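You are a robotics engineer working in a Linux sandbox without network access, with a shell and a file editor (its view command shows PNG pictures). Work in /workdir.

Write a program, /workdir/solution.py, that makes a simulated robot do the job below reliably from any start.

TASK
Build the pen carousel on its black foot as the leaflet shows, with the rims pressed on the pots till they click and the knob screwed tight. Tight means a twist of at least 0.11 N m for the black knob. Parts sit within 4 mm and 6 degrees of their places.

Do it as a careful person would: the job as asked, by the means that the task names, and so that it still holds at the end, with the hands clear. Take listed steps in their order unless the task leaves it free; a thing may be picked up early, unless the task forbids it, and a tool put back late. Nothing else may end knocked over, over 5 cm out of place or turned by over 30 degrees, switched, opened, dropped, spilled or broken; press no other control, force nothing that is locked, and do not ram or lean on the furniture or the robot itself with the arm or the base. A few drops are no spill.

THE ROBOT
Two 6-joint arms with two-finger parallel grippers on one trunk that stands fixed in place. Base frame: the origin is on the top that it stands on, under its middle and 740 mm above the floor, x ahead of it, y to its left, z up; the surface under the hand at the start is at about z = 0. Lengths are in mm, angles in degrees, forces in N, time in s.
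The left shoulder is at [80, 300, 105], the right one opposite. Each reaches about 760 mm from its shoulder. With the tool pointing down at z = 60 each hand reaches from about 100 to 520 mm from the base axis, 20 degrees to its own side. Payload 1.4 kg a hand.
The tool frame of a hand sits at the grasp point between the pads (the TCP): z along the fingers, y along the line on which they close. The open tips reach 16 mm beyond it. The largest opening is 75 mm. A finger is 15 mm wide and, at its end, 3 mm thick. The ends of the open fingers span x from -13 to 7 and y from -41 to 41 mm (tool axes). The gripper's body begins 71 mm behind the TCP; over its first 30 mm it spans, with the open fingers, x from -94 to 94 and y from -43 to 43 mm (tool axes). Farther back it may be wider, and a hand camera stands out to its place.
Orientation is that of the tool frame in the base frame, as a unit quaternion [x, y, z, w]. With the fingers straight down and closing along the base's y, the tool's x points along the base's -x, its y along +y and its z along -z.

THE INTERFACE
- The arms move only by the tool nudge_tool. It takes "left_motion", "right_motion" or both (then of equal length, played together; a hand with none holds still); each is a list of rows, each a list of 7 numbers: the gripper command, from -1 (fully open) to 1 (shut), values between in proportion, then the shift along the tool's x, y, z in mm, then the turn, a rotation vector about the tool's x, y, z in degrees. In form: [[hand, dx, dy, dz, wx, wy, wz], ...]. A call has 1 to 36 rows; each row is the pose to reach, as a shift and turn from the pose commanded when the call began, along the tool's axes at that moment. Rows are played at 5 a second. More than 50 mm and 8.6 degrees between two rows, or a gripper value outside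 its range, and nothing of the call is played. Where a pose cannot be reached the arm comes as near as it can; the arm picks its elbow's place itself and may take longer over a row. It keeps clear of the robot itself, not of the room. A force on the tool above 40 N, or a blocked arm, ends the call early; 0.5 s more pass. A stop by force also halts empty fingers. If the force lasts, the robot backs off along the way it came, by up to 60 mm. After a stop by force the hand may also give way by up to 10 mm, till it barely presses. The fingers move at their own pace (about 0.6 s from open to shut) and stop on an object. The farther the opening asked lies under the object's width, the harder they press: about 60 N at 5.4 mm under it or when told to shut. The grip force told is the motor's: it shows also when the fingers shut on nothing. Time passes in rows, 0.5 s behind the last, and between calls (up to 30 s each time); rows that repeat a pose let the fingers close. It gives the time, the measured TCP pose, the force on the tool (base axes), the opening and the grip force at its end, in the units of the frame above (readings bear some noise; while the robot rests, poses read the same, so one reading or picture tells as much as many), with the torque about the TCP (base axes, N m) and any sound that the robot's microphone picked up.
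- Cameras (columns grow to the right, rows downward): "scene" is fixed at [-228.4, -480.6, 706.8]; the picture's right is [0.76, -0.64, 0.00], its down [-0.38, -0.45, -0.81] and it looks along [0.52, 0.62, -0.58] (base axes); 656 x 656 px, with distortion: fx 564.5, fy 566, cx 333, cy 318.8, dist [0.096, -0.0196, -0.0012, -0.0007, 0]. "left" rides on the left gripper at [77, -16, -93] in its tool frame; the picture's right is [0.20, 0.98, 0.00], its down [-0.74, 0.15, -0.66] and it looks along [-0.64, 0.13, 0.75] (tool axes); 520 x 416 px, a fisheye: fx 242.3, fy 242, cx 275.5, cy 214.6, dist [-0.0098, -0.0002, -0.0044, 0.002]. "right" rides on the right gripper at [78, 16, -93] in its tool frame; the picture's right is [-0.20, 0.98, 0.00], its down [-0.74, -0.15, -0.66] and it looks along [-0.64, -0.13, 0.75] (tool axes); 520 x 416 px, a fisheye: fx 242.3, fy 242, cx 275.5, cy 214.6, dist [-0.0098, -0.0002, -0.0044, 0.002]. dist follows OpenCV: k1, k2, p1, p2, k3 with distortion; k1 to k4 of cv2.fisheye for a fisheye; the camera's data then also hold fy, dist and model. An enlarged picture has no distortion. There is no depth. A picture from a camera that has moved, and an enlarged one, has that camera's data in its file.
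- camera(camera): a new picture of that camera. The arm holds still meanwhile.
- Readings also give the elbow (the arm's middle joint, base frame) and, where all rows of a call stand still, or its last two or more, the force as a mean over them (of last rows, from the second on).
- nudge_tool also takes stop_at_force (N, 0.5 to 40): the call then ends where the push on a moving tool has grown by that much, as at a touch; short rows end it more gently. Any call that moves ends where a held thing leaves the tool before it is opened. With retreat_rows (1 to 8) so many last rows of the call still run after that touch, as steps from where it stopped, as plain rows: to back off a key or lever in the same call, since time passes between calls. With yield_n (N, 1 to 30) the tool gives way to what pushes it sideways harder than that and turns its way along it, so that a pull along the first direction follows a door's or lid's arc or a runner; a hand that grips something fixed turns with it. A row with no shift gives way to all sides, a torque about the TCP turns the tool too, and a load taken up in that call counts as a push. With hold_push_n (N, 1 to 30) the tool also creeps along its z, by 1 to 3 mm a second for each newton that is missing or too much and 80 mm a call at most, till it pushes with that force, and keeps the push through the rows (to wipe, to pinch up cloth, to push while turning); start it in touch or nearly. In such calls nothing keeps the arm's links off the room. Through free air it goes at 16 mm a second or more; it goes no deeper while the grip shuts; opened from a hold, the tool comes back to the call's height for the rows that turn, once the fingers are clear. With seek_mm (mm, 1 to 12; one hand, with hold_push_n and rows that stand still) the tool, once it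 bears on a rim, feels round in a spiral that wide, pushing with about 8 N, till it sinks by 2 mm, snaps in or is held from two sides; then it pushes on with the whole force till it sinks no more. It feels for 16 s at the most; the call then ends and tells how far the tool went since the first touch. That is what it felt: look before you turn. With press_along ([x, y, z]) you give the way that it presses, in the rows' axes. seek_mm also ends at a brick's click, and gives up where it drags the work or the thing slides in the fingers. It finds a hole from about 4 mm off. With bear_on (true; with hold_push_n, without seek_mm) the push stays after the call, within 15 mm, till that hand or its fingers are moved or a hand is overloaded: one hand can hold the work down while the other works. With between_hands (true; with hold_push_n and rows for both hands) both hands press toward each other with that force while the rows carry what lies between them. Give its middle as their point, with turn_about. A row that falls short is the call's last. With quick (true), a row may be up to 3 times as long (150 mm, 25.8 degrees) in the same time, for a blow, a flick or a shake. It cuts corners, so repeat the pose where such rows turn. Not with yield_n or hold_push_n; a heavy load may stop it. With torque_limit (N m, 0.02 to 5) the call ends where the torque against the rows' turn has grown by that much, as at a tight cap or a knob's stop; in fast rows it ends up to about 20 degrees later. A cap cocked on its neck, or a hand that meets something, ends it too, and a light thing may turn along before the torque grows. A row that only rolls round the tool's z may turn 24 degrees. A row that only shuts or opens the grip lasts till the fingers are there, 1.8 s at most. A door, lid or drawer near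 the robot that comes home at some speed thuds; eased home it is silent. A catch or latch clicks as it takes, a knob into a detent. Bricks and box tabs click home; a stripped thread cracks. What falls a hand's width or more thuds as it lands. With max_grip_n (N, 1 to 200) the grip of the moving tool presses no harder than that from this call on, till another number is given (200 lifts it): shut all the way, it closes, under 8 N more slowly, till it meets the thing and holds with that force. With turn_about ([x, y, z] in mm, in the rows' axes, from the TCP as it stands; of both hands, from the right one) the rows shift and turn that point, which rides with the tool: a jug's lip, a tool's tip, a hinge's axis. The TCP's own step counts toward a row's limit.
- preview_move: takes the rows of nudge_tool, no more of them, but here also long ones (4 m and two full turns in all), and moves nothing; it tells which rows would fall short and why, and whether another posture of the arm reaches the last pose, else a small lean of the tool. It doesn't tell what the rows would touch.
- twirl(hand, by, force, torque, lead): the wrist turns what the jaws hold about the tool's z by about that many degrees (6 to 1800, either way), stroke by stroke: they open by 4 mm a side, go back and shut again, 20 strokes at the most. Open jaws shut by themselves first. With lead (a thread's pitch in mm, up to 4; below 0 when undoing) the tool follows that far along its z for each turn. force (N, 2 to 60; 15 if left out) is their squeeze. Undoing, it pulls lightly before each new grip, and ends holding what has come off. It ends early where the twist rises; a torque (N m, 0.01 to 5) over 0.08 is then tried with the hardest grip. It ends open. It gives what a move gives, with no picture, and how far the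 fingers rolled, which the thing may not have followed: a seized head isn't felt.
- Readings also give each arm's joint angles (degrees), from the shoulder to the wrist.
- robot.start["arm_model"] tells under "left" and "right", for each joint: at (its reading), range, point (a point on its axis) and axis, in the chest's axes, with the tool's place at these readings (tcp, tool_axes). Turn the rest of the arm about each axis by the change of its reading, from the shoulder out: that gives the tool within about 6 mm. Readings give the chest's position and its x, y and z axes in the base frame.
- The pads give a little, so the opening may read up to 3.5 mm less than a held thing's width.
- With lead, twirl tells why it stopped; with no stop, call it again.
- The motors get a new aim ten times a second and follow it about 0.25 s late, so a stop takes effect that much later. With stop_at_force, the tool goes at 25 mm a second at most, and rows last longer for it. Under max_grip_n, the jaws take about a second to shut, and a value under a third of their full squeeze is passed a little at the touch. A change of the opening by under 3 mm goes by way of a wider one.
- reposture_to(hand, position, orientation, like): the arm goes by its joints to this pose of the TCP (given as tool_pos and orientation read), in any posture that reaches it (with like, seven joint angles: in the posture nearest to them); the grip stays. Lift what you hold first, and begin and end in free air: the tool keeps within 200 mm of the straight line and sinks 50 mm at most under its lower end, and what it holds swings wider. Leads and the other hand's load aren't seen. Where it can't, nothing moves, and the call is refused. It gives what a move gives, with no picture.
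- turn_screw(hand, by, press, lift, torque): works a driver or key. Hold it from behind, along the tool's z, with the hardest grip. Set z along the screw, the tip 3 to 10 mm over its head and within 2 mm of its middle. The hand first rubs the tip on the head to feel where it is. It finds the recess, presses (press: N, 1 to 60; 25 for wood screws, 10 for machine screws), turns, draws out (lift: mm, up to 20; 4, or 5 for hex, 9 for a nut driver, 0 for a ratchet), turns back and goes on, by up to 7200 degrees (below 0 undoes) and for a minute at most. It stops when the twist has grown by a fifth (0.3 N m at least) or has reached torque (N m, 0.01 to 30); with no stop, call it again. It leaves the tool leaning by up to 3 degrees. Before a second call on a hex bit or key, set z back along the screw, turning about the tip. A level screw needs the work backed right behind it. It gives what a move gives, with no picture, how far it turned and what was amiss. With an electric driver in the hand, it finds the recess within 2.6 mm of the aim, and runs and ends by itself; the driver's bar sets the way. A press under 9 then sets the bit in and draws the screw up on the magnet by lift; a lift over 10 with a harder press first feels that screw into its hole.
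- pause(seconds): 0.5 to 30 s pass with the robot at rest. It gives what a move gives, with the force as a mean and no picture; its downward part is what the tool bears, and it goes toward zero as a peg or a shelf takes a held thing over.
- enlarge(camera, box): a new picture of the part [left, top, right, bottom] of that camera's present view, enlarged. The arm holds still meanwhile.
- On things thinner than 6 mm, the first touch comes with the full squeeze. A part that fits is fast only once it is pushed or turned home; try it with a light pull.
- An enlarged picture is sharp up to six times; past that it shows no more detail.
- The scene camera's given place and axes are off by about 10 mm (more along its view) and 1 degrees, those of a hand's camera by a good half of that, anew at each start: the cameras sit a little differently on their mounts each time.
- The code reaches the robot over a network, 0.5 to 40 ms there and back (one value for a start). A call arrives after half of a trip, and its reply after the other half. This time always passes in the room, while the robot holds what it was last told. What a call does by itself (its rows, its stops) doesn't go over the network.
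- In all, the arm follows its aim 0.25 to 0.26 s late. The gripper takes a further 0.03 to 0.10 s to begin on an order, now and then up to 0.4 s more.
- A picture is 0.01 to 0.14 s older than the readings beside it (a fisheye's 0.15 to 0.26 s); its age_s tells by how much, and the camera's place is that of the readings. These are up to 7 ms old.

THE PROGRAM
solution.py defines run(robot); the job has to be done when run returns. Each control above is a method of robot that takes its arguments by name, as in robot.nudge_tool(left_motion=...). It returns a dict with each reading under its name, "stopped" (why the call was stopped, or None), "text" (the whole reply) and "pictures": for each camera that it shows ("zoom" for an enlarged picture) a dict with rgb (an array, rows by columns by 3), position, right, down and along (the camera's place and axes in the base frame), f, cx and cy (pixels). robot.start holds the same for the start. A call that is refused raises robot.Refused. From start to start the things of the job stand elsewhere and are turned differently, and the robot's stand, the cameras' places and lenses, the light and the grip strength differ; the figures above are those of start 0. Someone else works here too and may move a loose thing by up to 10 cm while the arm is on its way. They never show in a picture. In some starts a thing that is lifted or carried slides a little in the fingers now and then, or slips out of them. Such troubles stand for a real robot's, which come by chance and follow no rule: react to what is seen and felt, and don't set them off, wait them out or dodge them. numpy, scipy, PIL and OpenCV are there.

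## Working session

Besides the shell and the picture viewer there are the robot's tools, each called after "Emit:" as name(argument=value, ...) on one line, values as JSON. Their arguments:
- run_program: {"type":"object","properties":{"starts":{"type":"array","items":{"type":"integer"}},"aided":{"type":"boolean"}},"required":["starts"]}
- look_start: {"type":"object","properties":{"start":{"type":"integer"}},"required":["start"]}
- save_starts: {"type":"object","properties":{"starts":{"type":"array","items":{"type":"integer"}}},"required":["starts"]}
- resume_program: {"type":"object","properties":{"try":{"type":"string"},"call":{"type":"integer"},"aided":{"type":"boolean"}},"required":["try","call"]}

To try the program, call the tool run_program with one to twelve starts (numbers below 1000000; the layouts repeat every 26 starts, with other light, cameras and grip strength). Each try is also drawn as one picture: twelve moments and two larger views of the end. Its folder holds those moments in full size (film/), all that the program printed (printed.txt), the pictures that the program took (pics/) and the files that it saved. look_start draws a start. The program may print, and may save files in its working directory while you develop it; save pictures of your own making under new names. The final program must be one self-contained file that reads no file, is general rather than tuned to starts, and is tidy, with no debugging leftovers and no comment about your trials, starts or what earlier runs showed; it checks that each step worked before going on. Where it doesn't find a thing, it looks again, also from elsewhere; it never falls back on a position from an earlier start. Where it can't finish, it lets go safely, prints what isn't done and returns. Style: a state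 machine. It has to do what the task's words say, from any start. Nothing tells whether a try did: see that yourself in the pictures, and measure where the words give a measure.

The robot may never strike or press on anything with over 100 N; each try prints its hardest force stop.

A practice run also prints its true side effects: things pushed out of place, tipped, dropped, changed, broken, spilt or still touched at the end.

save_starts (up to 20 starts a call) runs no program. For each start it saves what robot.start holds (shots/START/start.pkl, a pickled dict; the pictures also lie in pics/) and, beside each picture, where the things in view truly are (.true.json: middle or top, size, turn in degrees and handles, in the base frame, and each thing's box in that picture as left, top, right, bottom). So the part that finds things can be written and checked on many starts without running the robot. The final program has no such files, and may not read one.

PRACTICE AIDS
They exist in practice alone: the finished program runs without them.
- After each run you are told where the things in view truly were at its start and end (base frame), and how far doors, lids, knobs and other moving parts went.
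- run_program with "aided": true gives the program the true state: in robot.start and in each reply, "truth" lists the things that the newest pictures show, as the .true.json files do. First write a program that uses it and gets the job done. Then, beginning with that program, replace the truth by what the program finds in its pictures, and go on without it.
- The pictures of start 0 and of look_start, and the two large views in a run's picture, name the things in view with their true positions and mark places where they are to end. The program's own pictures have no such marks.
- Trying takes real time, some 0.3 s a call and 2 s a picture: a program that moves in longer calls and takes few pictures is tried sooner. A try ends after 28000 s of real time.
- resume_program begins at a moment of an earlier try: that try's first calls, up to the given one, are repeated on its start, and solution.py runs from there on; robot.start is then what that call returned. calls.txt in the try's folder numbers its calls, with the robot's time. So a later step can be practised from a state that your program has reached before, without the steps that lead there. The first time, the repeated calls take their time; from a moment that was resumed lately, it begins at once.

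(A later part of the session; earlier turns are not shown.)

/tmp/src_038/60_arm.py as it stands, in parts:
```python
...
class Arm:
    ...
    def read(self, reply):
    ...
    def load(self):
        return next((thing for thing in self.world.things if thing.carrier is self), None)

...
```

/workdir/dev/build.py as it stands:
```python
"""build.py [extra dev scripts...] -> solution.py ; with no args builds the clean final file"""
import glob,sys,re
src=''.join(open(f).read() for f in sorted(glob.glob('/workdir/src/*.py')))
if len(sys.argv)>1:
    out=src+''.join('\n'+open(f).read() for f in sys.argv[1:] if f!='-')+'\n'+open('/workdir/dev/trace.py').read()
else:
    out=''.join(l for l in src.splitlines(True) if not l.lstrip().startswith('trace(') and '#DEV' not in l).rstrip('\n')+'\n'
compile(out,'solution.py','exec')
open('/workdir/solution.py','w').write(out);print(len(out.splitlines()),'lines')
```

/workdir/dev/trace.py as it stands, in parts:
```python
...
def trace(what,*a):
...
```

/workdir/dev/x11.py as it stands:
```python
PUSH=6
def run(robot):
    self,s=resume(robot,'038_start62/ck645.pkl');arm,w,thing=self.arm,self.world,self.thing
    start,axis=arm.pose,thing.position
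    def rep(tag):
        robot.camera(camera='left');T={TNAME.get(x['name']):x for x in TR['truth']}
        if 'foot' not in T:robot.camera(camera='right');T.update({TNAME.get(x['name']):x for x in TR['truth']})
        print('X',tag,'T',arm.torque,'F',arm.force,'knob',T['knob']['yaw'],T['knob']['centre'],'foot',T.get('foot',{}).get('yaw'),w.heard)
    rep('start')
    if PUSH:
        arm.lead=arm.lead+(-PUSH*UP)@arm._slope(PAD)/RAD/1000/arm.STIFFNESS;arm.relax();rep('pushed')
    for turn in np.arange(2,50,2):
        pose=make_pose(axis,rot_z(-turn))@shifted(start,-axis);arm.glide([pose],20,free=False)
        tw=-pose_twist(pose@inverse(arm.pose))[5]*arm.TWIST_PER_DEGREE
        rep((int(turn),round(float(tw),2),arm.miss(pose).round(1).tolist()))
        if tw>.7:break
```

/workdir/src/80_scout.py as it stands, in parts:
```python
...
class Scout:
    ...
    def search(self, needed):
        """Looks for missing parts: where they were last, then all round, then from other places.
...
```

Emit:
resume_program(try="038_start62", call=645, aided=true)

```text
start 62: the program ran to its end; ended at 1147 s after 52 calls; force stops 0; side effects: carousel knob is still touched; picture: runs/041_start62/film.png
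truly, at the start (base frame, mm): blue bearing ring middle [324.0, 382.0, 6.0], turned -121.0 degrees; wooden turntable middle [631.0, 446.0, 19.0], turned -138.0 degrees; long silver sleeve middle [683.0, 326.0, 31.0], turned 9.0 degrees; red clip dish middle [559.0, 185.0, 8.0], turned -138.0 degrees; brass collar middle [737.0, 363.0, 13.0], turned 130.0 degrees; small pen pot middle [394.0, 428.0, 43.0], turned 67.0 degrees; small pen pot middle [334.0, 261.0, 43.0], turned 46.0 degrees; small pen pot middle [400.0, 198.0, 43.0], turned 132.0 degrees; black knob middle [499.0, 80.0, 13.0], turned 127.0 degrees; black pot rim middle [216.0, 334.0, 6.0], turned 123.0 degrees; black pot rim middle [416.0, 60.0, 6.0], turned 47.0 degrees; black pot rim middle [481.0, 155.0, 6.0], turned -143.0 degrees; leaflet middle [343.0, -336.0, 133.0], turned -135.0 degrees; carousel foot middle [509.0, 297.0, 84.0], turned -135.0 degrees; white sole plate middle [322.0, -95.0, 9.0], turned -135.0 degrees; grey felt pad middle [296.0, 83.0, 7.0], turned -135.0 degrees
truly, at the end (base frame, mm): wooden turntable middle [505.0, 307.0, 47.0], turned -154.0 degrees; long silver sleeve middle [505.0, 307.0, 97.0], turned 16.0 degrees; red clip dish middle [505.0, 307.0, 136.0], turned -157.0 degrees; brass collar middle [505.0, 307.0, 145.0], turned 111.0 degrees; small pen pot middle [448.0, 311.0, 77.0], turned 37.0 degrees; small pen pot middle [530.0, 258.0, 77.0], turned 98.0 degrees; small pen pot middle [536.0, 354.0, 77.0], turned 86.0 degrees; black knob middle [505.0, 307.0, 172.0], turned 136.0 degrees; black pot rim middle [530.0, 258.0, 117.0], turned 46.0 degrees; black pot rim middle [448.0, 311.0, 117.0], turned 59.0 degrees; black pot rim middle [536.0, 354.0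, 117.0], turned -143.0 degrees; carousel foot middle [505.0, 307.0, 84.0], turned -155.0 degrees; leaflet middle [343.0, -336.0, 133.0], turned -135.0 degrees; white sole plate middle [322.0, -95.0, 9.0], turned -135.0 degrees; leaflet middle [756.0, 128.0, 133.0], turned -133.0 degrees; yellow foam core middle [265.0, -39.0, 7.0], turned -135.0 degrees
X (46, 0.61, [3.8, -7.1, -0.1]) T [ 0.09 -0.06  0.5 ] F [-1.2 -0.6  0.4] knob 136.0 [505.0, 307.0, 172.0] foot -155.0 
X (48, 0.61, [3.5, -7.0, 0.2]) T [-0.07 -0.06  0.42] F [-1.6 -0.2  2.9] knob 136.0 [505.0, 307.0, 172.0] foot -155.0 
real 171 cpu 2 calls 697 t 1146.5
```

```bash
cd /workdir && grep -E "^X|!!|Error" runs/041_start62/trace.txt | sed 's/  */ /g'; sed -i 's/^PUSH=0/PUSH=6/' dev/x11.py; python3 dev/build.py dev/x11.py
```

```text
X start T [-0.05 -0.01 -0.04] F [ 0.2 -0.6 -0.7] knob 175.0 [509.0, 297.0, 172.0] foot -135.0 
X (2, 0.06, [0.0, -0.6, -0.0]) T [0.05 0.03 0.09] F [-0.1 0.5 -0.5] knob 173.0 [509.0, 297.0, 172.0] foot -135.0 
X (4, 0.04, [0.0, 0.1, 0.0]) T [0.05 0.09 0.1 ] F [ 0.3 0.1 -0.1] knob 172.0 [509.0, 297.0, 172.0] foot -135.0 
X (6, 0.04, [0.1, -0.5, -0.1]) T [0.25 0.1 0.13] F [ 0.5 -0.6 -0.6] knob 169.0 [509.0, 297.0, 172.0] foot -135.0 
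X (8, 0.04, [0.2, -0.2, -0.1]) T [0.21 0.11 0.17] F [ 1.6 -0.4 1.3] knob 168.0 [509.0, 297.0, 172.0] foot -135.0 
X (10, 0.05, [0.3, -0.8, 0.1]) T [0.17 0.11 0.18] F [ 2.4 -1.6 0.5] knob 165.0 [509.0, 297.0, 172.0] foot -135.0 
X (12, 0.02, [0.2, -0.3, 0.0]) T [0.19 0.1 0.17] F [ 1.1 -1.7 1.3] knob 163.0 [509.0, 297.0, 172.0] foot -135.0 
X (14, 0.05, [0.1, -0.4, -0.1]) T [0.25 0.08 0.19] F [-0.2 -0.8 0.2] knob 162.0 [509.0, 297.0, 172.0] foot -135.0 
X (16, 0.09, [-0.0, -0.7, -0.1]) T [ 0.15 -0.01 0.15] F [-0.8 0.2 -0.2] knob 160.0 [509.0, 297.0, 172.0] foot -135.0 
X (18, 0.13, [0.0, -0.7, 0.0]) T [0.34 0.08 0.22] F [ 1.5 -0.9 0.8] knob 158.0 [509.0, 297.0, 172.0] foot -135.0 
X (20, 0.13, [0.1, -0.3, -0.0]) T [0.18 0.07 0.21] F [ 0.5 -0.8 -0.5] knob 156.0 [509.0, 297.0, 172.0] foot -135.0 
X (22, 0.22, [0.6, -0.4, 0.1]) T [0.37 0.01 0.33] F [-0.2 -1.3 0.2] knob 155.0 [508.0, 297.0, 172.0] foot -136.0 
X (24, 0.31, [1.4, -0.9, 0.1]) T [0.25 0.01 0.39] F [-0.3 -1. -0.2] knob 154.0 [508.0, 298.0, 172.0] foot -138.0 
X (26, 0.34, [2.3, -0.7, 0.1]) T [ 0.24 -0.01 0.38] F [-1. -1. -0.3] knob 152.0 [507.0, 298.0, 172.0] foot -139.0 
X (28, 0.29, [2.9, -1.2, -0.1]) T [ 0.21 -0.08 0.37] F [-1.8 -1.6 -0.7] knob 150.0 [506.0, 299.0, 172.0] foot -141.0 
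X (30, 0.32, [3.7, -1.4, -0.1]) T [ 0.21 -0.07 0.39] F [-2.5 0.2 0.6] knob 149.0 [505.0, 299.0, 172.0] foot -143.0 
X (32, 0.45, [3.8, -1.0, -0.1]) T [ 0.16 -0.05 0.43] F [-1.5 0.4 -0.4] knob 148.0 [505.0, 300.0, 172.0] foot -144.0 
X (34, 0.43, [3.8, -3.0, 0.0]) T [ 0.11 -0.16 0.47] F [-4.7 -1. 0.1] knob 146.0 [505.0, 301.0, 172.0] foot -146.0 
X (36, 0.44, [4.4, -3.4, 0.1]) T [0.11 0. 0.38] F [ 0.4 -0.5 0.4] knob 144.0 [505.0, 302.0, 172.0] foot -147.0 
X (38, 0.4, [4.3, -3.8, 0.2]) T [ 0.12 -0.19 0.32] F [-2.3 -0.6 0.1] knob 142.0 [505.0, 304.0, 172.0] foot -149.0 
X (40, 0.5, [4.3, -4.4, -0.0]) T [ 0.07 -0.15 0.4 ] F [-2.4 -0.8 -0.1] knob 141.0 [505.0, 304.0, 172.0] foot -150.0 
X (42, 0.48, [3.9, -5.8, 0.0]) T [ 0.03 -0.13 0.37] F [-2.8 0.1 -0.4] knob 139.0 [505.0, 306.0, 172.0] foot -152.0 
X (44, 0.59, [3.8, -6.7, -0.2]) T [ 0.08 -0.13 0.43] F [-2.8 0.5 0.2] knob 138.0 [505.0, 306.0, 172.0] foot -154.0 
X (46, 0.61, [3.8, -7.1, -0.1]) T [ 0.09 -0.06 0.5 ] F [-1.2 -0.6 0.4] knob 136.0 [505.0, 307.0, 172.0] foot -155.0 
X (48, 0.61, [3.5, -7.0, 0.2]) T [-0.07 -0.06 0.42] F [-1.6 -0.2 2.9] knob 136.0 [505.0, 307.0, 172.0] foot -155.0 
2657 lines
```

Emit:
resume_program(try="038_start62", call=645, aided=true)

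```text
start 62: the program ran to its end; ended at 1149 s after 54 calls; force stops 0; side effects: carousel knob is still touched; picture: runs/042_start62/film.png
truly, at the start (base frame, mm): blue bearing ring middle [324.0, 382.0, 6.0], turned -121.0 degrees; wooden turntable middle [631.0, 446.0, 19.0], turned -138.0 degrees; long silver sleeve middle [683.0, 326.0, 31.0], turned 9.0 degrees; red clip dish middle [559.0, 185.0, 8.0], turned -138.0 degrees; brass collar middle [737.0, 363.0, 13.0], turned 130.0 degrees; small pen pot middle [394.0, 428.0, 43.0], turned 67.0 degrees; small pen pot middle [334.0, 261.0, 43.0], turned 46.0 degrees; small pen pot middle [400.0, 198.0, 43.0], turned 132.0 degrees; black knob middle [499.0, 80.0, 13.0], turned 127.0 degrees; black pot rim middle [216.0, 334.0, 6.0], turned 123.0 degrees; black pot rim middle [416.0, 60.0, 6.0], turned 47.0 degrees; black pot rim middle [481.0, 155.0, 6.0], turned -143.0 degrees; leaflet middle [343.0, -336.0, 133.0], turned -135.0 degrees; carousel foot middle [509.0, 297.0, 84.0], turned -135.0 degrees; white sole plate middle [322.0, -95.0, 9.0], turned -135.0 degrees; grey felt pad middle [296.0, 83.0, 7.0], turned -135.0 degrees
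truly, at the end (base frame, mm): wooden turntable middle [507.0, 297.0, 47.0], turned -140.0 degrees; long silver sleeve middle [508.0, 297.0, 97.0], turned 31.0 degrees; red clip dish middle [508.0, 297.0, 136.0], turned -142.0 degrees; brass collar middle [508.0, 297.0, 145.0], turned 126.0 degrees; small pen pot middle [452.0, 287.0, 77.0], turned 51.0 degrees; small pen pot middle [544.0, 255.0, 77.0], turned 112.0 degrees; small pen pot middle [526.0, 350.0, 77.0], turned 101.0 degrees; black knob middle [508.0, 297.0, 172.0], turned 153.0 degrees; black pot rim middle [544.0, 255.0, 117.0], turned 60.0 degrees; black pot rim middle [452.0, 287.0, 117.0], turned 74.0 degrees; black pot rim middle [526.0, 350.0, 117.0], turned -129.0 degrees; carousel foot middle [508.0, 297.0, 84.0], turned -139.0 degrees; leaflet middle [343.0, -336.0, 133.0], turned -135.0 degrees; white sole plate middle [322.0, -95.0, 9.0], turned -135.0 degrees; leaflet middle [756.0, 128.0, 133.0], turned -133.0 degrees; yellow foam core middle [265.0, -39.0, 7.0], turned -135.0 degrees
X (46, 0.39, [-1.1, 1.6, 1.5]) T [0.13 0.14 0.53] F [ 1.2 -0.6  5.2] knob 154.0 [508.0, 297.0, 172.0] foot -138.0 
X (48, 0.3, [-0.6, 2.1, 1.6]) T [0.01 0.08 0.43] F [-0.3 -0.4  3.2] knob 153.0 [508.0, 297.0, 172.0] foot -139.0 
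real 164 cpu 1 calls 699 t 1148.6
```

```bash
cd /workdir && grep -E "^X|!!|Error" runs/042_start62/trace.txt | sed 's/  */ /g'
```

```text
X start T [-0.05 -0.01 -0.04] F [ 0.2 -0.6 -0.7] knob 175.0 [509.0, 297.0, 172.0] foot -135.0 
X pushed T [ 0. -0.07 0.01] F [-0.3 0.3 2.5] knob 175.0 [509.0, 297.0, 172.0] foot -135.0 
X (2, 0.03, [0.7, 0.5, 1.2]) T [0.02 0.08 0.11] F [0.7 0.2 5.2] knob 174.0 [509.0, 297.0, 172.0] foot -135.0 
X (4, 0.05, [0.4, 0.7, 1.0]) T [-0.03 0. 0.07] F [-0.1 0.1 5.3] knob 172.0 [509.0, 297.0, 172.0] foot -135.0 
X (6, -0.02, [0.4, 1.0, 0.9]) T [0.03 0.04 0.08] F [0. 0.1 5.2] knob 169.0 [509.0, 297.0, 172.0] foot -135.0 
X (8, 0.1, [0.4, -0.2, 1.0]) T [ 0.05 -0.03 0.19] F [0.7 0.4 5.7] knob 168.0 [509.0, 297.0, 172.0] foot -135.0 
X (10, 0.06, [0.2, -0.0, 0.9]) T [0.08 0.01 0.14] F [-1.3 0.8 3.6] knob 166.0 [509.0, 297.0, 172.0] foot -135.0 
X (12, 0.06, [0.3, 0.7, 1.0]) T [0.16 0.01 0.14] F [-1.1 0.6 3.9] knob 164.0 [509.0, 297.0, 172.0] foot -135.0 
X (14, 0.06, [0.2, 0.2, 0.9]) T [0.35 0.06 0.2 ] F [-1.1 -1.8 3.1] knob 162.0 [509.0, 297.0, 172.0] foot -135.0 
X (16, 0.06, [0.3, 0.2, 1.0]) T [ 0.15 -0.01 0.2 ] F [ 0.2 -1. 5.1] knob 160.0 [509.0, 297.0, 172.0] foot -135.0 
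X (18, 0.03, [0.2, 0.3, 1.1]) T [ 0.19 -0.01 0.19] F [-0.9 0. 5.2] knob 158.0 [509.0, 297.0, 172.0] foot -135.0 
X (20, 0.05, [0.2, 0.3, 1.0]) T [0.35 0.15 0.21] F [ 0.2 -1.7 4.8] knob 156.0 [509.0, 297.0, 172.0] foot -135.0 
X (22, 0.25, [0.1, 0.1, 1.1]) T [ 0.33 -0.03 0.48] F [-0.5 -1.5 5.5] knob 156.0 [509.0, 297.0, 172.0] foot -135.0 
X (24, 0.36, [-0.4, 0.6, 0.9]) T [0.14 0.08 0.51] F [-1.7 -0.7 4.4] knob 156.0 [509.0, 297.0, 172.0] foot -135.0 
X (26, 0.38, [-0.5, 0.4, 1.0]) T [0.11 0.06 0.52] F [ 0.1 -0.6 4.8] knob 156.0 [509.0, 297.0, 172.0] foot -135.0 
X (28, 0.41, [-0.8, 1.4, 1.0]) T [0.1 0.12 0.53] F [-1. -0.5 3.6] knob 156.0 [509.0, 297.0, 172.0] foot -136.0 
X (30, 0.45, [-1.0, 1.7, 1.1]) T [0.06 0.11 0.61] F [-0.2 0. 3.6] knob 156.0 [509.0, 297.0, 172.0] foot -136.0 
X (32, 0.42, [-1.3, -0.1, 1.7]) T [0.04 0.14 0.59] F [-0.1 -1.7 4.5] knob 155.0 [509.0, 297.0, 172.0] foot -136.0 
X (34, 0.35, [-1.3, 1.9, 1.4]) T [0.04 0.14 0.49] F [ 0.8 -0.3 4.6] knob 155.0 [509.0, 297.0, 172.0] foot -136.0 
X (36, 0.33, [-1.8, 1.3, 1.3]) T [0.12 0.08 0.48] F [-0.5 0.8 3.5] knob 155.0 [509.0, 297.0, 172.0] foot -136.0 
X (38, 0.26, [-1.5, 1.3, 1.4]) T [0.13 0.08 0.39] F [-0.4 -1.1 5.2] knob 155.0 [509.0, 297.0, 172.0] foot -136.0 
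X (40, 0.34, [-1.2, 0.7, 1.4]) T [-0.01 0.06 0.44] F [-1.5 -1.1 4.3] knob 155.0 [509.0, 297.0, 172.0] foot -136.0 
X (42, 0.33, [-1.5, 1.3, 1.5]) T [0.04 0.1 0.49] F [-0.9 -0.3 4.9] knob 155.0 [509.0, 297.0, 172.0] foot -136.0 
X (44, 0.35, [-1.6, 1.3, 1.5]) T [0.04 0.2 0.52] F [0.7 0.4 4.8] knob 155.0 [509.0, 297.0, 172.0] foot -136.0 
X (46, 0.39, [-1.1, 1.6, 1.5]) T [0.13 0.14 0.53] F [ 1.2 -0.6 5.2] knob 154.0 [508.0, 297.0, 172.0] foot -138.0 
X (48, 0.3, [-0.6, 2.1, 1.6]) T [0.01 0.08 0.43] F [-0.3 -0.4 3.2] knob 153.0 [508.0, 297.0, 172.0] foot -139.0 
```

```bash
cd /workdir && cat > /tmp/t8.py <<'EOF'
import pickle,glob,re,numpy as np,sys
for run in ['025_start27','025_start37','025_start26']:
    L=pickle.load(open('/workdir/runs/'+run+'/log.pkl','rb'))['log']
    n0=int(re.search(r'#(\d+) t=\d+ STATE TIGHTEN',open('/workdir/runs/'+run+'/trace.txt').read())[1])
    print(run,n0)
    o=[]
    for n in range(n0-20,min(len(L),n0+20)):
        k,kw,r=L[n]
        y=[int(x['yaw']) for x in r.get('truth') or [] if x['name']=='black knob']
        o.append(f"{n}{k[0]}{'T' if 'torque_limit' in kw else ''}{'G' if 'max_grip_n' in kw else ''}{'!' if r.get('stopped') else ''}:{y[0] if y else ''}")
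        if r.get('stopped'):print(r['stopped'])
    print(*o)
EOF
python3 /tmp/t8.py
```

```text
025_start27 537
stopped in row 4 (left hand): the torque grew by the amount asked; the commanded pose is now the measured one
517nG:-16 518e:-16 519nT:-113 520n:-113 521n:-113 522c:-113 523nG:-113 524e:-113 525nT:148 526n:148 527n:148 528c:148 529nG:148 530e:148 531nT!:133 532r:134 533n:134 534n:134 535c:134 536nG:134 537e:134 538n:132 539n:130 540n:129 541n:127 542n:125 543n:122 544n:121 545n:119 546n:117 547n:116 548n:116 549n:115 550n:115 551n:115 552e:115 553n:115 554n:115 555c:115 556n:115
025_start37 577
stopped in row 5 (left hand): the torque grew by the amount asked; the commanded pose is now the measured one
557nG:17 558e:17 559nT:-82 560n:-82 561n:-82 562c:-82 563nG:-82 564e:-82 565nT:179 566n:179 567n:179 568c:179 569nG:179 570e:179 571nT!:162 572r:162 573n:162 574n:162 575c:162 576nG:162 577e:162 578n:161 579n:159 580n:158 581n:156 582n:154 583n:152 584n:150 585n:148 586n:146 587n:144 588n:143 589n:142 590n:142 591e:142 592n:142 593n:142 594c:142 595n:142 596e:142
025_start26 578
stopped in row 4 (left hand): the torque grew by the amount asked; the commanded pose is now the measured one
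558nG:-26 559e:-26 560nT:-125 561n:-125 562n:-125 563c:-125 564nG:-125 565e:-125 566nT:135 567n:135 568n:135 569c:135 570nG:135 571e:135 572nT!:129 573r:130 574n:130 575n:130 576c:130 577nG:130 578e:130 579n:128 580n:127 581n:125 582n:123 583n:121 584n:119 585n:117 586n:116 587n:114 588n:112 589n:110 590n:108 591n:107 592n:105 593n:103 594n:101 595n:99 596n:97 597n:94
```

```bash
cd /workdir && ls && ls dev src && wc -l src/*.py && cat src/90_builder.py
```

```text
dev
pics
runs
shots
solution.py
src
start0
dev:
balls.py
bias.py
body.py
body2.py
build.py
cam.py
camball.py
det.py
dt.sh
ed.py
errfit.py
errfit2.py
fall0.py
fingerfit.py
fric.py
geo1.py
kin.py
lib.py
loc32.pkl
loc6.pkl
mont.py
ov.py
plan0.py
rows0.py
sb.sh
seg.sh
shape.py
steps.py
tour0.py
tr.sh
trace.py
tumble0.py
vis0.py
why.py
x10.py
x11.py
x4.py
x5.py
x6.py
x7.py
x8.py
x9.py

src:
10_geometry.py
20_shapes.py
30_robot_model.py
40_vision.py
50_world.py
60_arm.py
70_planner.py
80_scout.py
90_builder.py
   170 src/10_geometry.py
   199 src/20_shapes.py
   183 src/30_robot_model.py
   232 src/40_vision.py
   389 src/50_world.py
   308 src/60_arm.py
   456 src/70_planner.py
   182 src/80_scout.py
   438 src/90_builder.py
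  2557 total
# ---------------------------------------------------------------------------------------------
# The job
# ---------------------------------------------------------------------------------------------

TIGHT = 0.11
THREAD = 6 * 360
State = enum.Enum("State", "START CALIBRATE SURVEY PLAN APPROACH GRIP CARRY LINE_UP INSERT PRESS TURN REGRIP "
                           "TIGHTEN RELEASE CHECK RECOVER FINISH END")


def leaflet(foot):
    """The steps of the leaflet."""
    base = Step(FOOT, None, np.zeros(3), 0, foot, done=True)
    steps, height = [], FOOT_TOP
    for kind in (RING, TURNTABLE, SLEEVE, DISH, COLLAR):
        steps.append(Step(kind, base, height * UP, POST_TOP - height))
        height += DISH_FLOOR if kind is DISH else kind.height
    pots = [Step(POT, steps[1], place + DISC_TOP * UP, SOCKET_TOP - DISC_TOP) for place in SOCKETS]
    rims = [Step(RIM, pot, (POT.height - RIM_DEPTH) * UP, RIM_DEPTH) for pot in pots]
    return steps[:2] + pots + rims + steps[2:] + [Step(KNOB, base, KNOB_SEAT * UP, POST_TOP - KNOB_SEAT)]


class Builder:
    """The state machine. Each state is a method that gives the next state; a Setback leads to RECOVER."""

    def __init__(self, robot):
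        self.robot = robot
        self.world = World(robot)
        self.scout = Scout(self.world)
        self.steps = leaflet(self.world.foot)
        self.grasp = self.arm = self.thing = self.step = None
        self.setbacks = self.retries = self.set_aside = self.screwed = 0
        self.surveyed = self.snug = False
        self.origin = None

    def run(self, state=State.START):
        while state is not State.END:
            trace("STATE", state.name, self)
            try:
                state = getattr(self, state.name.lower())()
            except (Setback, self.robot.Refused) as setback:
                print(f"Setback: {setback}")
                self.setbacks += 1
                state = State.END if state is State.FINISH else State.RECOVER if self.setbacks < 16 else State.FINISH

    # Helpers

    def gives_up(self):
        return self.setbacks >= 10 or self.set_aside >= 20

    def lacking(self, step):
        """The kind of part that has to be found before a step can be taken, if any."""
        if not self.world.foot.known:
            return FOOT
        return None if any(thing.known and not thing.built_in for thing in self.world.all(step.kind)) else step.kind

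    def over_part(self, height):
        """The hand's pose for gripping the part, raised by a height."""
        pose, azimuth = self.thing.pose, self.grasp.pick_azimuth
        if lies(pose):
            skew = wrap(heading(pose[:3, 2]) - azimuth, 180)
            azimuth += skew - np.clip(skew, -SKEW, SKEW)
        return pick_pose(self.thing.kind, pose, azimuth, self.grasp.tilt, height)

    def over_seat(self, height, turn=0.0):
        """The hand's pose that holds the part at a height over its seat, and the part's bottom in tool axes."""
        held, kind = inverse(self.arm.pose) @ self.thing.pose, self.thing.kind
        if self.grasp.new_tilt is None:
            (x, y, z), bottom = held[:3, 2:].T
            rotation = hand_rotation(self.grasp.place_azimuth + turn, math.asin(-x) / RAD, math.atan2(-y, -z) / RAD)
        else:
            rotation = hand_rotation(self.grasp.place_azimuth, self.grasp.new_tilt)
            middle = transform(held, kind.middle)
            bottom = middle + rotation[2] * ((transform(held, kind.skin) - middle) @ rotation[2]).min()
        return make_pose(self.seat() + height * UP - rotation @ bottom, rotation), bottom

    def seat(self):
        return self.step.target(self.world.layout())

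    def off_seat(self):
        return self.thing.position - self.seat()

    def turned(self):
        return wrap(heading(self.arm.pose[:3, 0]) - self.grasp.place_azimuth)

    def look_closely(self, slid=0.0):
        """Measures the part in a close-up of the hand's camera, allowing for more sliding if it isn't found."""
        view = self.arm.camera.close_up(self.thing.corners(), 15)
        for amount in (slid, 2.5) if slid else (0,):
            if amount:
                self.thing.may_have_slid(amount)
            if self.world.track(view, self.thing):
                return True
        return False

    def lower(self, height, speed):
        """Lowers the part to a height over its seat, easing it on where it catches."""
        arm = self.arm
        pose, bottom = self.over_seat(height)
        for attempt in range(4):
            if attempt > 1:
                arm.wiggle()
            played = arm.straight(pose, speed, free=False)
            arm.check_grip()
            miss = arm.miss(pose, bottom)
            trace("down", attempt, height, miss, arm.force)
            if not played or miss[2] > (-4 if attempt else -2.5) or norm(miss[:2]) > 4:
                break
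        if not played or norm(miss) > 5.5:
            raise Setback(f"the {self.thing.kind.name} meets something on its way down")

    def has_gone_in(self, height):
        """Whether the part is seen at a height over its seat. A second camera is asked before it says no."""
        world, thing = self.world, self.thing
        for camera in (self.arm.camera, world.scene, world.other(self.arm).camera):
            if camera is self.arm.camera:
                self.look_closely(slid=0.7)
                world.track_all(camera.wide(), but=thing)
            elif world.exposure(camera, thing) > 0.3:
                thing.may_have_slid()
                world.track(camera.close_up(thing.corners(), 15), thing)
            off = self.off_seat() - height * UP
            trace("off", off, lean(thing.pose))
            trace("truth", world, [thing])
            if norm(off[:2]) < 4 and off[2] < 5 and lean(thing.pose) < 10:
                return True
        return False

    def take_hold(self, squeeze):
        arm, thing, kind = self.arm, self.thing, self.thing.kind
        arm.shut(squeeze)
        if not arm.grips(kind):
            thing.lose()
            raise Setback(f"the fingers have missed the {kind.name}")
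        held, thing.way_up_evidence = inverse(arm.pose) @ thing.pose, 0.0
        axis = held[:3, 2]
        gripped = held[:3, 3] + axis * ((PAD - held[:3, 3]) @ axis)
        squared = Rotation.from_rotvec(np.cross(axis, unit(axis * [1, 0, 1]))).as_matrix()
        thing.put(make_pose(gripped * [1, 0, 1], squared) @ shifted(held, -gripped), [0.5, 0.5, 0.5, 1, 1, 0], arm)

    def look_at_load(self, slid):
        """Measures how the part sits in the fingers, and where its support is, with all the cameras that can."""
        world, thing, support = self.world, self.thing, self.step.support
        self.arm.check_grip()
        found = [self.look_closely(slid)]
        results = [world.track_all(self.arm.camera.wide(), but=thing)]
        for camera in (world.scene, world.other(self.arm).camera) if support or not any(found) else ():
            if world.exposure(camera, thing) > 0.3:
                results.append(world.track_all(camera.close_up(np.vstack([thing.corners(), (support or thing).corners()]))))
                found.append(results[-1][thing])
        trace("truth", world, [thing, support or thing])
        if not any(found):
            raise Setback(f"the {thing.kind.name} isn't seen in the fingers")
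        if support:
            self.check_foot(results)

    def may_have_swung(self, distance, angle):
        """Allows for the foot having slid and the turntable having turned."""
        self.world.foot.loosen([distance, distance, 0, 0, 0, 0])
        if self.world.turntable.built_in:
            self.world.turntable.loosen([0.1, 0.1, 0, 0.2, 0.2, angle])

    def check_foot(self, results, may_be_hidden=False):
        """Finds the foot again if none of these pictures has shown any part of the carousel in its place."""
        world = self.world
        built = [thing for thing in world.things if thing.built_in]
        answers = [result[thing] for result in results for thing in built]
        for thing in built:
            if True not in answers:
                answers.append(world.inspect(thing))
        if True in answers or (may_be_hidden and False not in answers):
            return
        self.may_have_swung(35, 15)
        view = world.scene.close_up(world.foot.position + box_corners((-160, 160), (-160, 160), (0, POST_TOP)))
        if any(world.track(view, thing) for thing in (world.turntable, world.foot) if thing.built_in):
            world.track_all(view)
        raise Setback("the foot is no longer where it was")

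    def check_loose_parts(self, *views):
        """Forgets the loose parts that are no longer where they were."""
        results = [self.world.track_all(view) for view in views]
        for thing in results[0]:
            answers = [result[thing] for result in results]
            if not thing.built_in and False in answers and True not in answers and self.world.inspect(thing) is False:
                thing.lose()
                raise Setback(f"the {thing.kind.name} is no longer where it was")
        self.check_foot(results, may_be_hidden=True)

    # States

    def start(self):
        for arm in self.world.arms:
            arm.synchronise()
            arm.asked_opening = FULL_OPENING
            start = pose_stance(arm, arm.pose)
            raised = start + [0, -30, max(0, 160 - start[2]), 0, 10, 0]
            stances = [start, raised, np.r_[raised[:2], HOME[2:]], HOME]
            poses = [pose for a, b in zip(stances, stances[1:]) for pose in stance_line(arm, a, b)]
            arm.glide([pose for pose in poses if arm.solve(pose) is not None], 38)
        return State.CALIBRATE

    def calibrate(self):
        """Has each hand's camera find its fingers, if need be against another background."""
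        for arm in self.world.arms:
            turns = iter([(-12, 0), (0, 15), (-12, -10)])
            while not self.world.find_fingers(arm):
                bearing, tilt = next(turns, (None, None))
                if bearing is None:
                    print(f"The {arm.name} camera doesn't find its fingers.")
                    return State.FINISH
                arm.straight(stance_pose(arm, HOME + [bearing * arm.side, 40, 0, 0, tilt, 0]), 38)
        return State.SURVEY

    def survey(self):
        self.scout.survey()
        self.surveyed = True
        return State.PLAN

    def plan(self):
        world, self.arm = self.world, None
        current = next((step for step in self.steps if not step.done), None)
        if current is None or self.gives_up():
            return State.FINISH
        if self.scout.missing():
            self.scout.search(needed=self.lacking(current))
        if self.lacking(current):
            raise Setback(f"the {self.lacking(current).name} isn't found")
        world.foot.built_in = True
        self.grasp = grasp = next_grasp(world, self.steps, may_clear=self.set_aside < 10)
        if grasp.cost == math.inf:
            for thing in world.all(current.kind):
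                if thing.known and not thing.built_in:
                    self.scout.dismiss(thing)
            raise Setback(f"no hand can bring the {current.kind.name} to its place")
        self.arm, self.thing, self.step, self.retries = grasp.arm, grasp.thing, grasp.step, 0
        trace("PLAN", grasp.thing.kind.name, grasp.thing.position[:2], "->", self.seat(), grasp.arm.name, grasp.tilt, grasp.pick_azimuth, grasp.place_azimuth, grasp.slide, grasp.new_tilt, round(grasp.pick_cost, 1), round(grasp.cost, 1))
        world.other(self.arm).go_home()
        return State.APPROACH

    def approach(self):
        world, arm, thing = self.world, self.arm, self.thing
        arm.asked_opening = min(thing.kind.opening, FULL_OPENING)
        planner = Planner(world, arm, arm.asked_opening, world.layout())
        lookouts = [stance_pose(arm, pose_stance(arm, self.over_part(0)) * [1, 1, 0, 1, 1, 1] + [0, -back, 125, 0, 0, 0])
                    for back in (0, 30, 60)]
        arm.travel(next((pose for pose in lookouts if planner.check(pose)[0] > 10), self.over_part(32)))
        self.check_loose_parts(arm.camera.wide(), world.scene.close_up(np.vstack([t.corners() for t in world.known()])))
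        arm.travel(self.over_part(32))
        if not (world.track_all(arm.camera.wide())[thing] or world.inspect(thing)):
            thing.lose()
            raise Setback(f"the {thing.kind.name} is no longer where it was")
        if world.turned_over(thing):
            raise Setback(f"the {thing.kind.name} is the other way up")
        arm.settle(self.over_part(32), within=2.5, height_within=4, tries=2)
        return State.GRIP

    def grip(self):
        world, arm, thing, kind = self.world, self.arm, self.thing, self.thing.kind
        arm.straight(self.over_part(0), 8, free=False)
        if not (self.look_closely() or world.inspect(thing)):
            thing.lose()
            raise Setback(f"the {kind.name} isn't between the fingers")
        if arm.settle(self.over_part(0), within=1.2, tries=3) > 3:
            raise Setback(f"the fingers don't get round the {kind.name}")
        trace("pad", transform(inverse(thing.pose) @ arm.pose, PAD))
        self.origin = thing.middle * [1, 1, 0]
        lifted = self.over_part(32)
        self.take_hold(kind.squeeze)
        arm.straight(lifted, 12, free=False)
        arm.check_grip()
        return State.CARRY

    def carry(self):
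        self.look_closely(slid=1)
        trace("truth", self.world, [self.thing])
        self.arm.check_grip()
        self.arm.travel(self.over_seat(self.step.depth + HOVER)[0])
        return State.LINE_UP

    def line_up(self):
        arm, height = self.arm, self.step.depth + 7
        within = 1.1 if self.thing.kind is POT else 0.7
        for attempt in range(4):
            self.look_at_load(0.3 if attempt else 1.0)
            miss = norm(arm.miss(*self.over_seat(height))[:2])
            if not self.step.support or (miss < within + 0.2 * (attempt + 1) and lean(self.thing.pose) < 2):
                return State.INSERT
            left = arm.settle(*self.over_seat(height), within, height_within=3)
            if attempt and miss < 2 and left < within + 0.2 * attempt:
                return State.INSERT
        raise Setback(f"the {self.thing.kind.name} doesn't come to rest over its place")

    def insert(self):
        thing, step = self.thing, self.step
        self.world.heard = ""
        last = {RIM: 2.0, KNOB: step.depth - 3}.get(thing.kind, self.grasp.slide + 1) if step.support else 1.0
        for height in [step.depth - 18] * int(step.depth - 18 > last + 8) + [last]:
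            entering = height > step.depth - 30
            self.lower(height, 4 if entering else 7)
            if entering and step.support and not self.has_gone_in(height):
                raise Setback(f"the {thing.kind.name} hasn't gone in")
        return {RIM: State.PRESS, KNOB: State.TURN}.get(thing.kind, State.RELEASE) if step.support else State.RELEASE

    def press(self):
        arm, joints = self.arm, self.arm.joints
        pose, bottom = self.over_seat(0)
        for force in (1.5, 3, 4.5, 6, 8, 10, 12):
            if "snap" in self.world.heard or norm(arm.miss(pose, bottom)) > 10:
                break
            arm.push(joints, -force * UP, bottom)
            trace("press", force, arm.miss(pose, bottom), arm.force)
        arm.relax()
        if "snap" not in self.world.heard:
            raise Setback("the rim hasn't clicked")
        return State.RELEASE

    def turn(self):
        """One stroke of running the knob down, with a light grip that cannot drag the foot about."""
        height = self.off_seat()[2] - (1.0 if self.screwed else 2.0)
        poses = [self.over_seat(height, turn)[0] for turn in np.linspace(self.turned(), -self.grasp.sweep, 25)]
        self.screwed += self.turned() + self.grasp.sweep
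        ran_free = self.arm.glide(poses, 38, free=False, torque_limit=0.08)
        self.snug = (not ran_free and height < 1.5) or self.screwed > 1.15 * THREAD
        trace("turned", self.screwed, ran_free, self.off_seat(), self.arm.torque)
        return State.REGRIP

    def regrip(self):
        world, arm, knob = self.world, self.arm, self.thing
        azimuths = self.grasp.place_azimuth + np.linspace(self.turned(), self.grasp.sweep, 25)
        knob.put(make_pose(self.step.seat + self.off_seat()[2] * UP), [0.4, 0.4, 1, 1, 1, 0], world.foot)
        arm.set_opening(KNOB.width + 12)
        if self.screwed > 1.8 * THREAD:
            raise Setback("the knob doesn't come tight")
        arm.glide([pick_pose(KNOB, knob.pose, azimuth, self.grasp.tilt) for azimuth in azimuths], 38)
        world.track_all(arm.camera.wide(), but=knob)
        arm.settle(pick_pose(KNOB, knob.pose, azimuths[-1], self.grasp.tilt), within=1.2, tries=2)
        self.take_hold(40 if self.snug else 6)
        self.look_closely(slid=0.3)
        trace("truth", world, [knob, world.foot])
        return State.TIGHTEN if self.snug else State.TURN

    def tighten(self):
        """Turns on in small steps, reading the twist from how far the soft wrist stays behind."""
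        arm, start, axis = self.arm, self.arm.pose, self.thing.position
        self.screwed += 2 * self.grasp.sweep
        twists = []
        for turn in np.arange(2, 2 * self.grasp.sweep, 2):
            pose = make_pose(axis, rot_z(-turn)) @ shifted(start, -axis)
            arm.glide([pose], 20, free=False)
            twists.append(-pose_twist(pose @ inverse(arm.pose))[5] * arm.TWIST_PER_DEGREE)
            trace("step", turn, round(twists[-1], 2), arm.torque, arm.force)
            if np.sum(np.greater(twists, 2.7 * TIGHT)) >= 2 or np.sum(np.greater(twists, 1.7 * TIGHT)) >= 12:
                arm.relax()
                self.look_closely(slid=0.3)
                if self.off_seat()[2] > 2.5:
                    raise Setback("the knob is stuck over its seat")
                return State.RELEASE
        self.snug = twists[-1] > TIGHT / 2 or self.screwed > 1.15 * THREAD
        return State.REGRIP

    def release(self):
        arm, thing, step = self.arm, self.thing, self.step
        pose = thing.pose
        arm.set_opening(thing.kind.width + 12)
        turns = thing.kind is TURNTABLE
        if step.support:
            yaw = heading((inverse(step.support.pose) @ pose)[:3, 0])
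            thing.put(make_pose(step.seat, rot_z(yaw)), [0.5, 0.5, 1, 0.7, 0.7, 4 * turns], step.support)
        else:
            toppled = transform(pose, thing.kind.middle - TOPPLE * thing.kind.radius * thing.kind.flat * UP)
            thing.lay(toppled, pose[:3, :3], 12 if 25 < lean(pose) < 155 else 3)
        top = max(step.depth + 12, thing.kind.height - thing.kind.grip_height + 24)
        arm.rise(max(self.seat()[2] + top - pose[2, 3], 28 + thing.kind.radius * lies(pose)), 16)
        return State.CHECK

    def check(self):
        world, thing, step = self.world, self.thing, self.step
        if step.support:
            self.may_have_swung(0.4, 2)
        if not (world.track_all(self.arm.camera.wide())[thing] or world.inspect(thing)):
            self.arm.go_home()
            if not (world.track_all(self.arm.camera.wide())[thing] or world.inspect(thing)):
                thing.lose()
                raise Setback(f"the {thing.kind.name} isn't in its place")
        trace("truth", world, [thing, world.foot])
        step.thing, step.done, thing.built_in = thing, True, step.support is not None
        self.set_aside += not thing.built_in
        self.setbacks *= not thing.built_in
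        return State.PLAN

    def recover(self):
        """Tries again with what is in the fingers; after two tries it is put back, to be gripped anew."""
        arm, thing = self.arm, self.thing
        if arm is None:
            return State.PLAN if self.surveyed else State.SURVEY
        over_seat = thing.known and norm(self.off_seat()[:2]) < 25
        if over_seat and thing.kind is KNOB and self.screwed and not thing.built_in and not self.gives_up():
            return State.REGRIP
        if thing.held and arm.grips(thing.kind) and self.retries < 5 and not self.screwed:
            self.retries += 1
            if over_seat:
                arm.rise(max(self.step.depth + HOVER - self.off_seat()[2], 5))
            if self.retries > 2 or self.gives_up():
                self.world.failed_grasps.append(self.grasp)
                self.step, self.grasp.place_azimuth = Step(thing.kind, None, self.origin, 0), self.grasp.pick_azimuth
                self.grasp.new_tilt = self.grasp.new_tilt and self.grasp.tilt
            return State.CARRY
        if thing.held:
            thing.lose()
        elif thing.known:
            self.world.failed_grasps.append(self.grasp)
        self.arm, self.screwed = None, 0
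        arm.set_opening(max(arm.opening + 10, arm.asked_opening))
        arm.rise(max(125 - arm.pose[2, 3], 30))
        return State.PLAN

    def finish(self):
        for arm in self.world.arms:
            try:
                arm.go_home()
            except Setback:
                arm.rise(60)
        if self.world.foot.built_in:
            self.may_have_swung(3, 10)
            for pot in self.world.all(POT):
                pot.loosen([1.5, 1.5, 0.5, 1, 1, 0])
            self.world.track_all(self.world.scene.close_up(self.world.foot.corners(), 40))
        for step in self.steps:
            if not step.done:
                print(f"Not done: the {step.kind.name} isn't fitted.")
            elif self.world.inspect(step.thing) is False:
                print(f"Not sure: the {step.kind.name} isn't seen in its place any more.")
        trace("truth", self.world)
        return State.END


def run(robot):
    Builder(robot).run()
```

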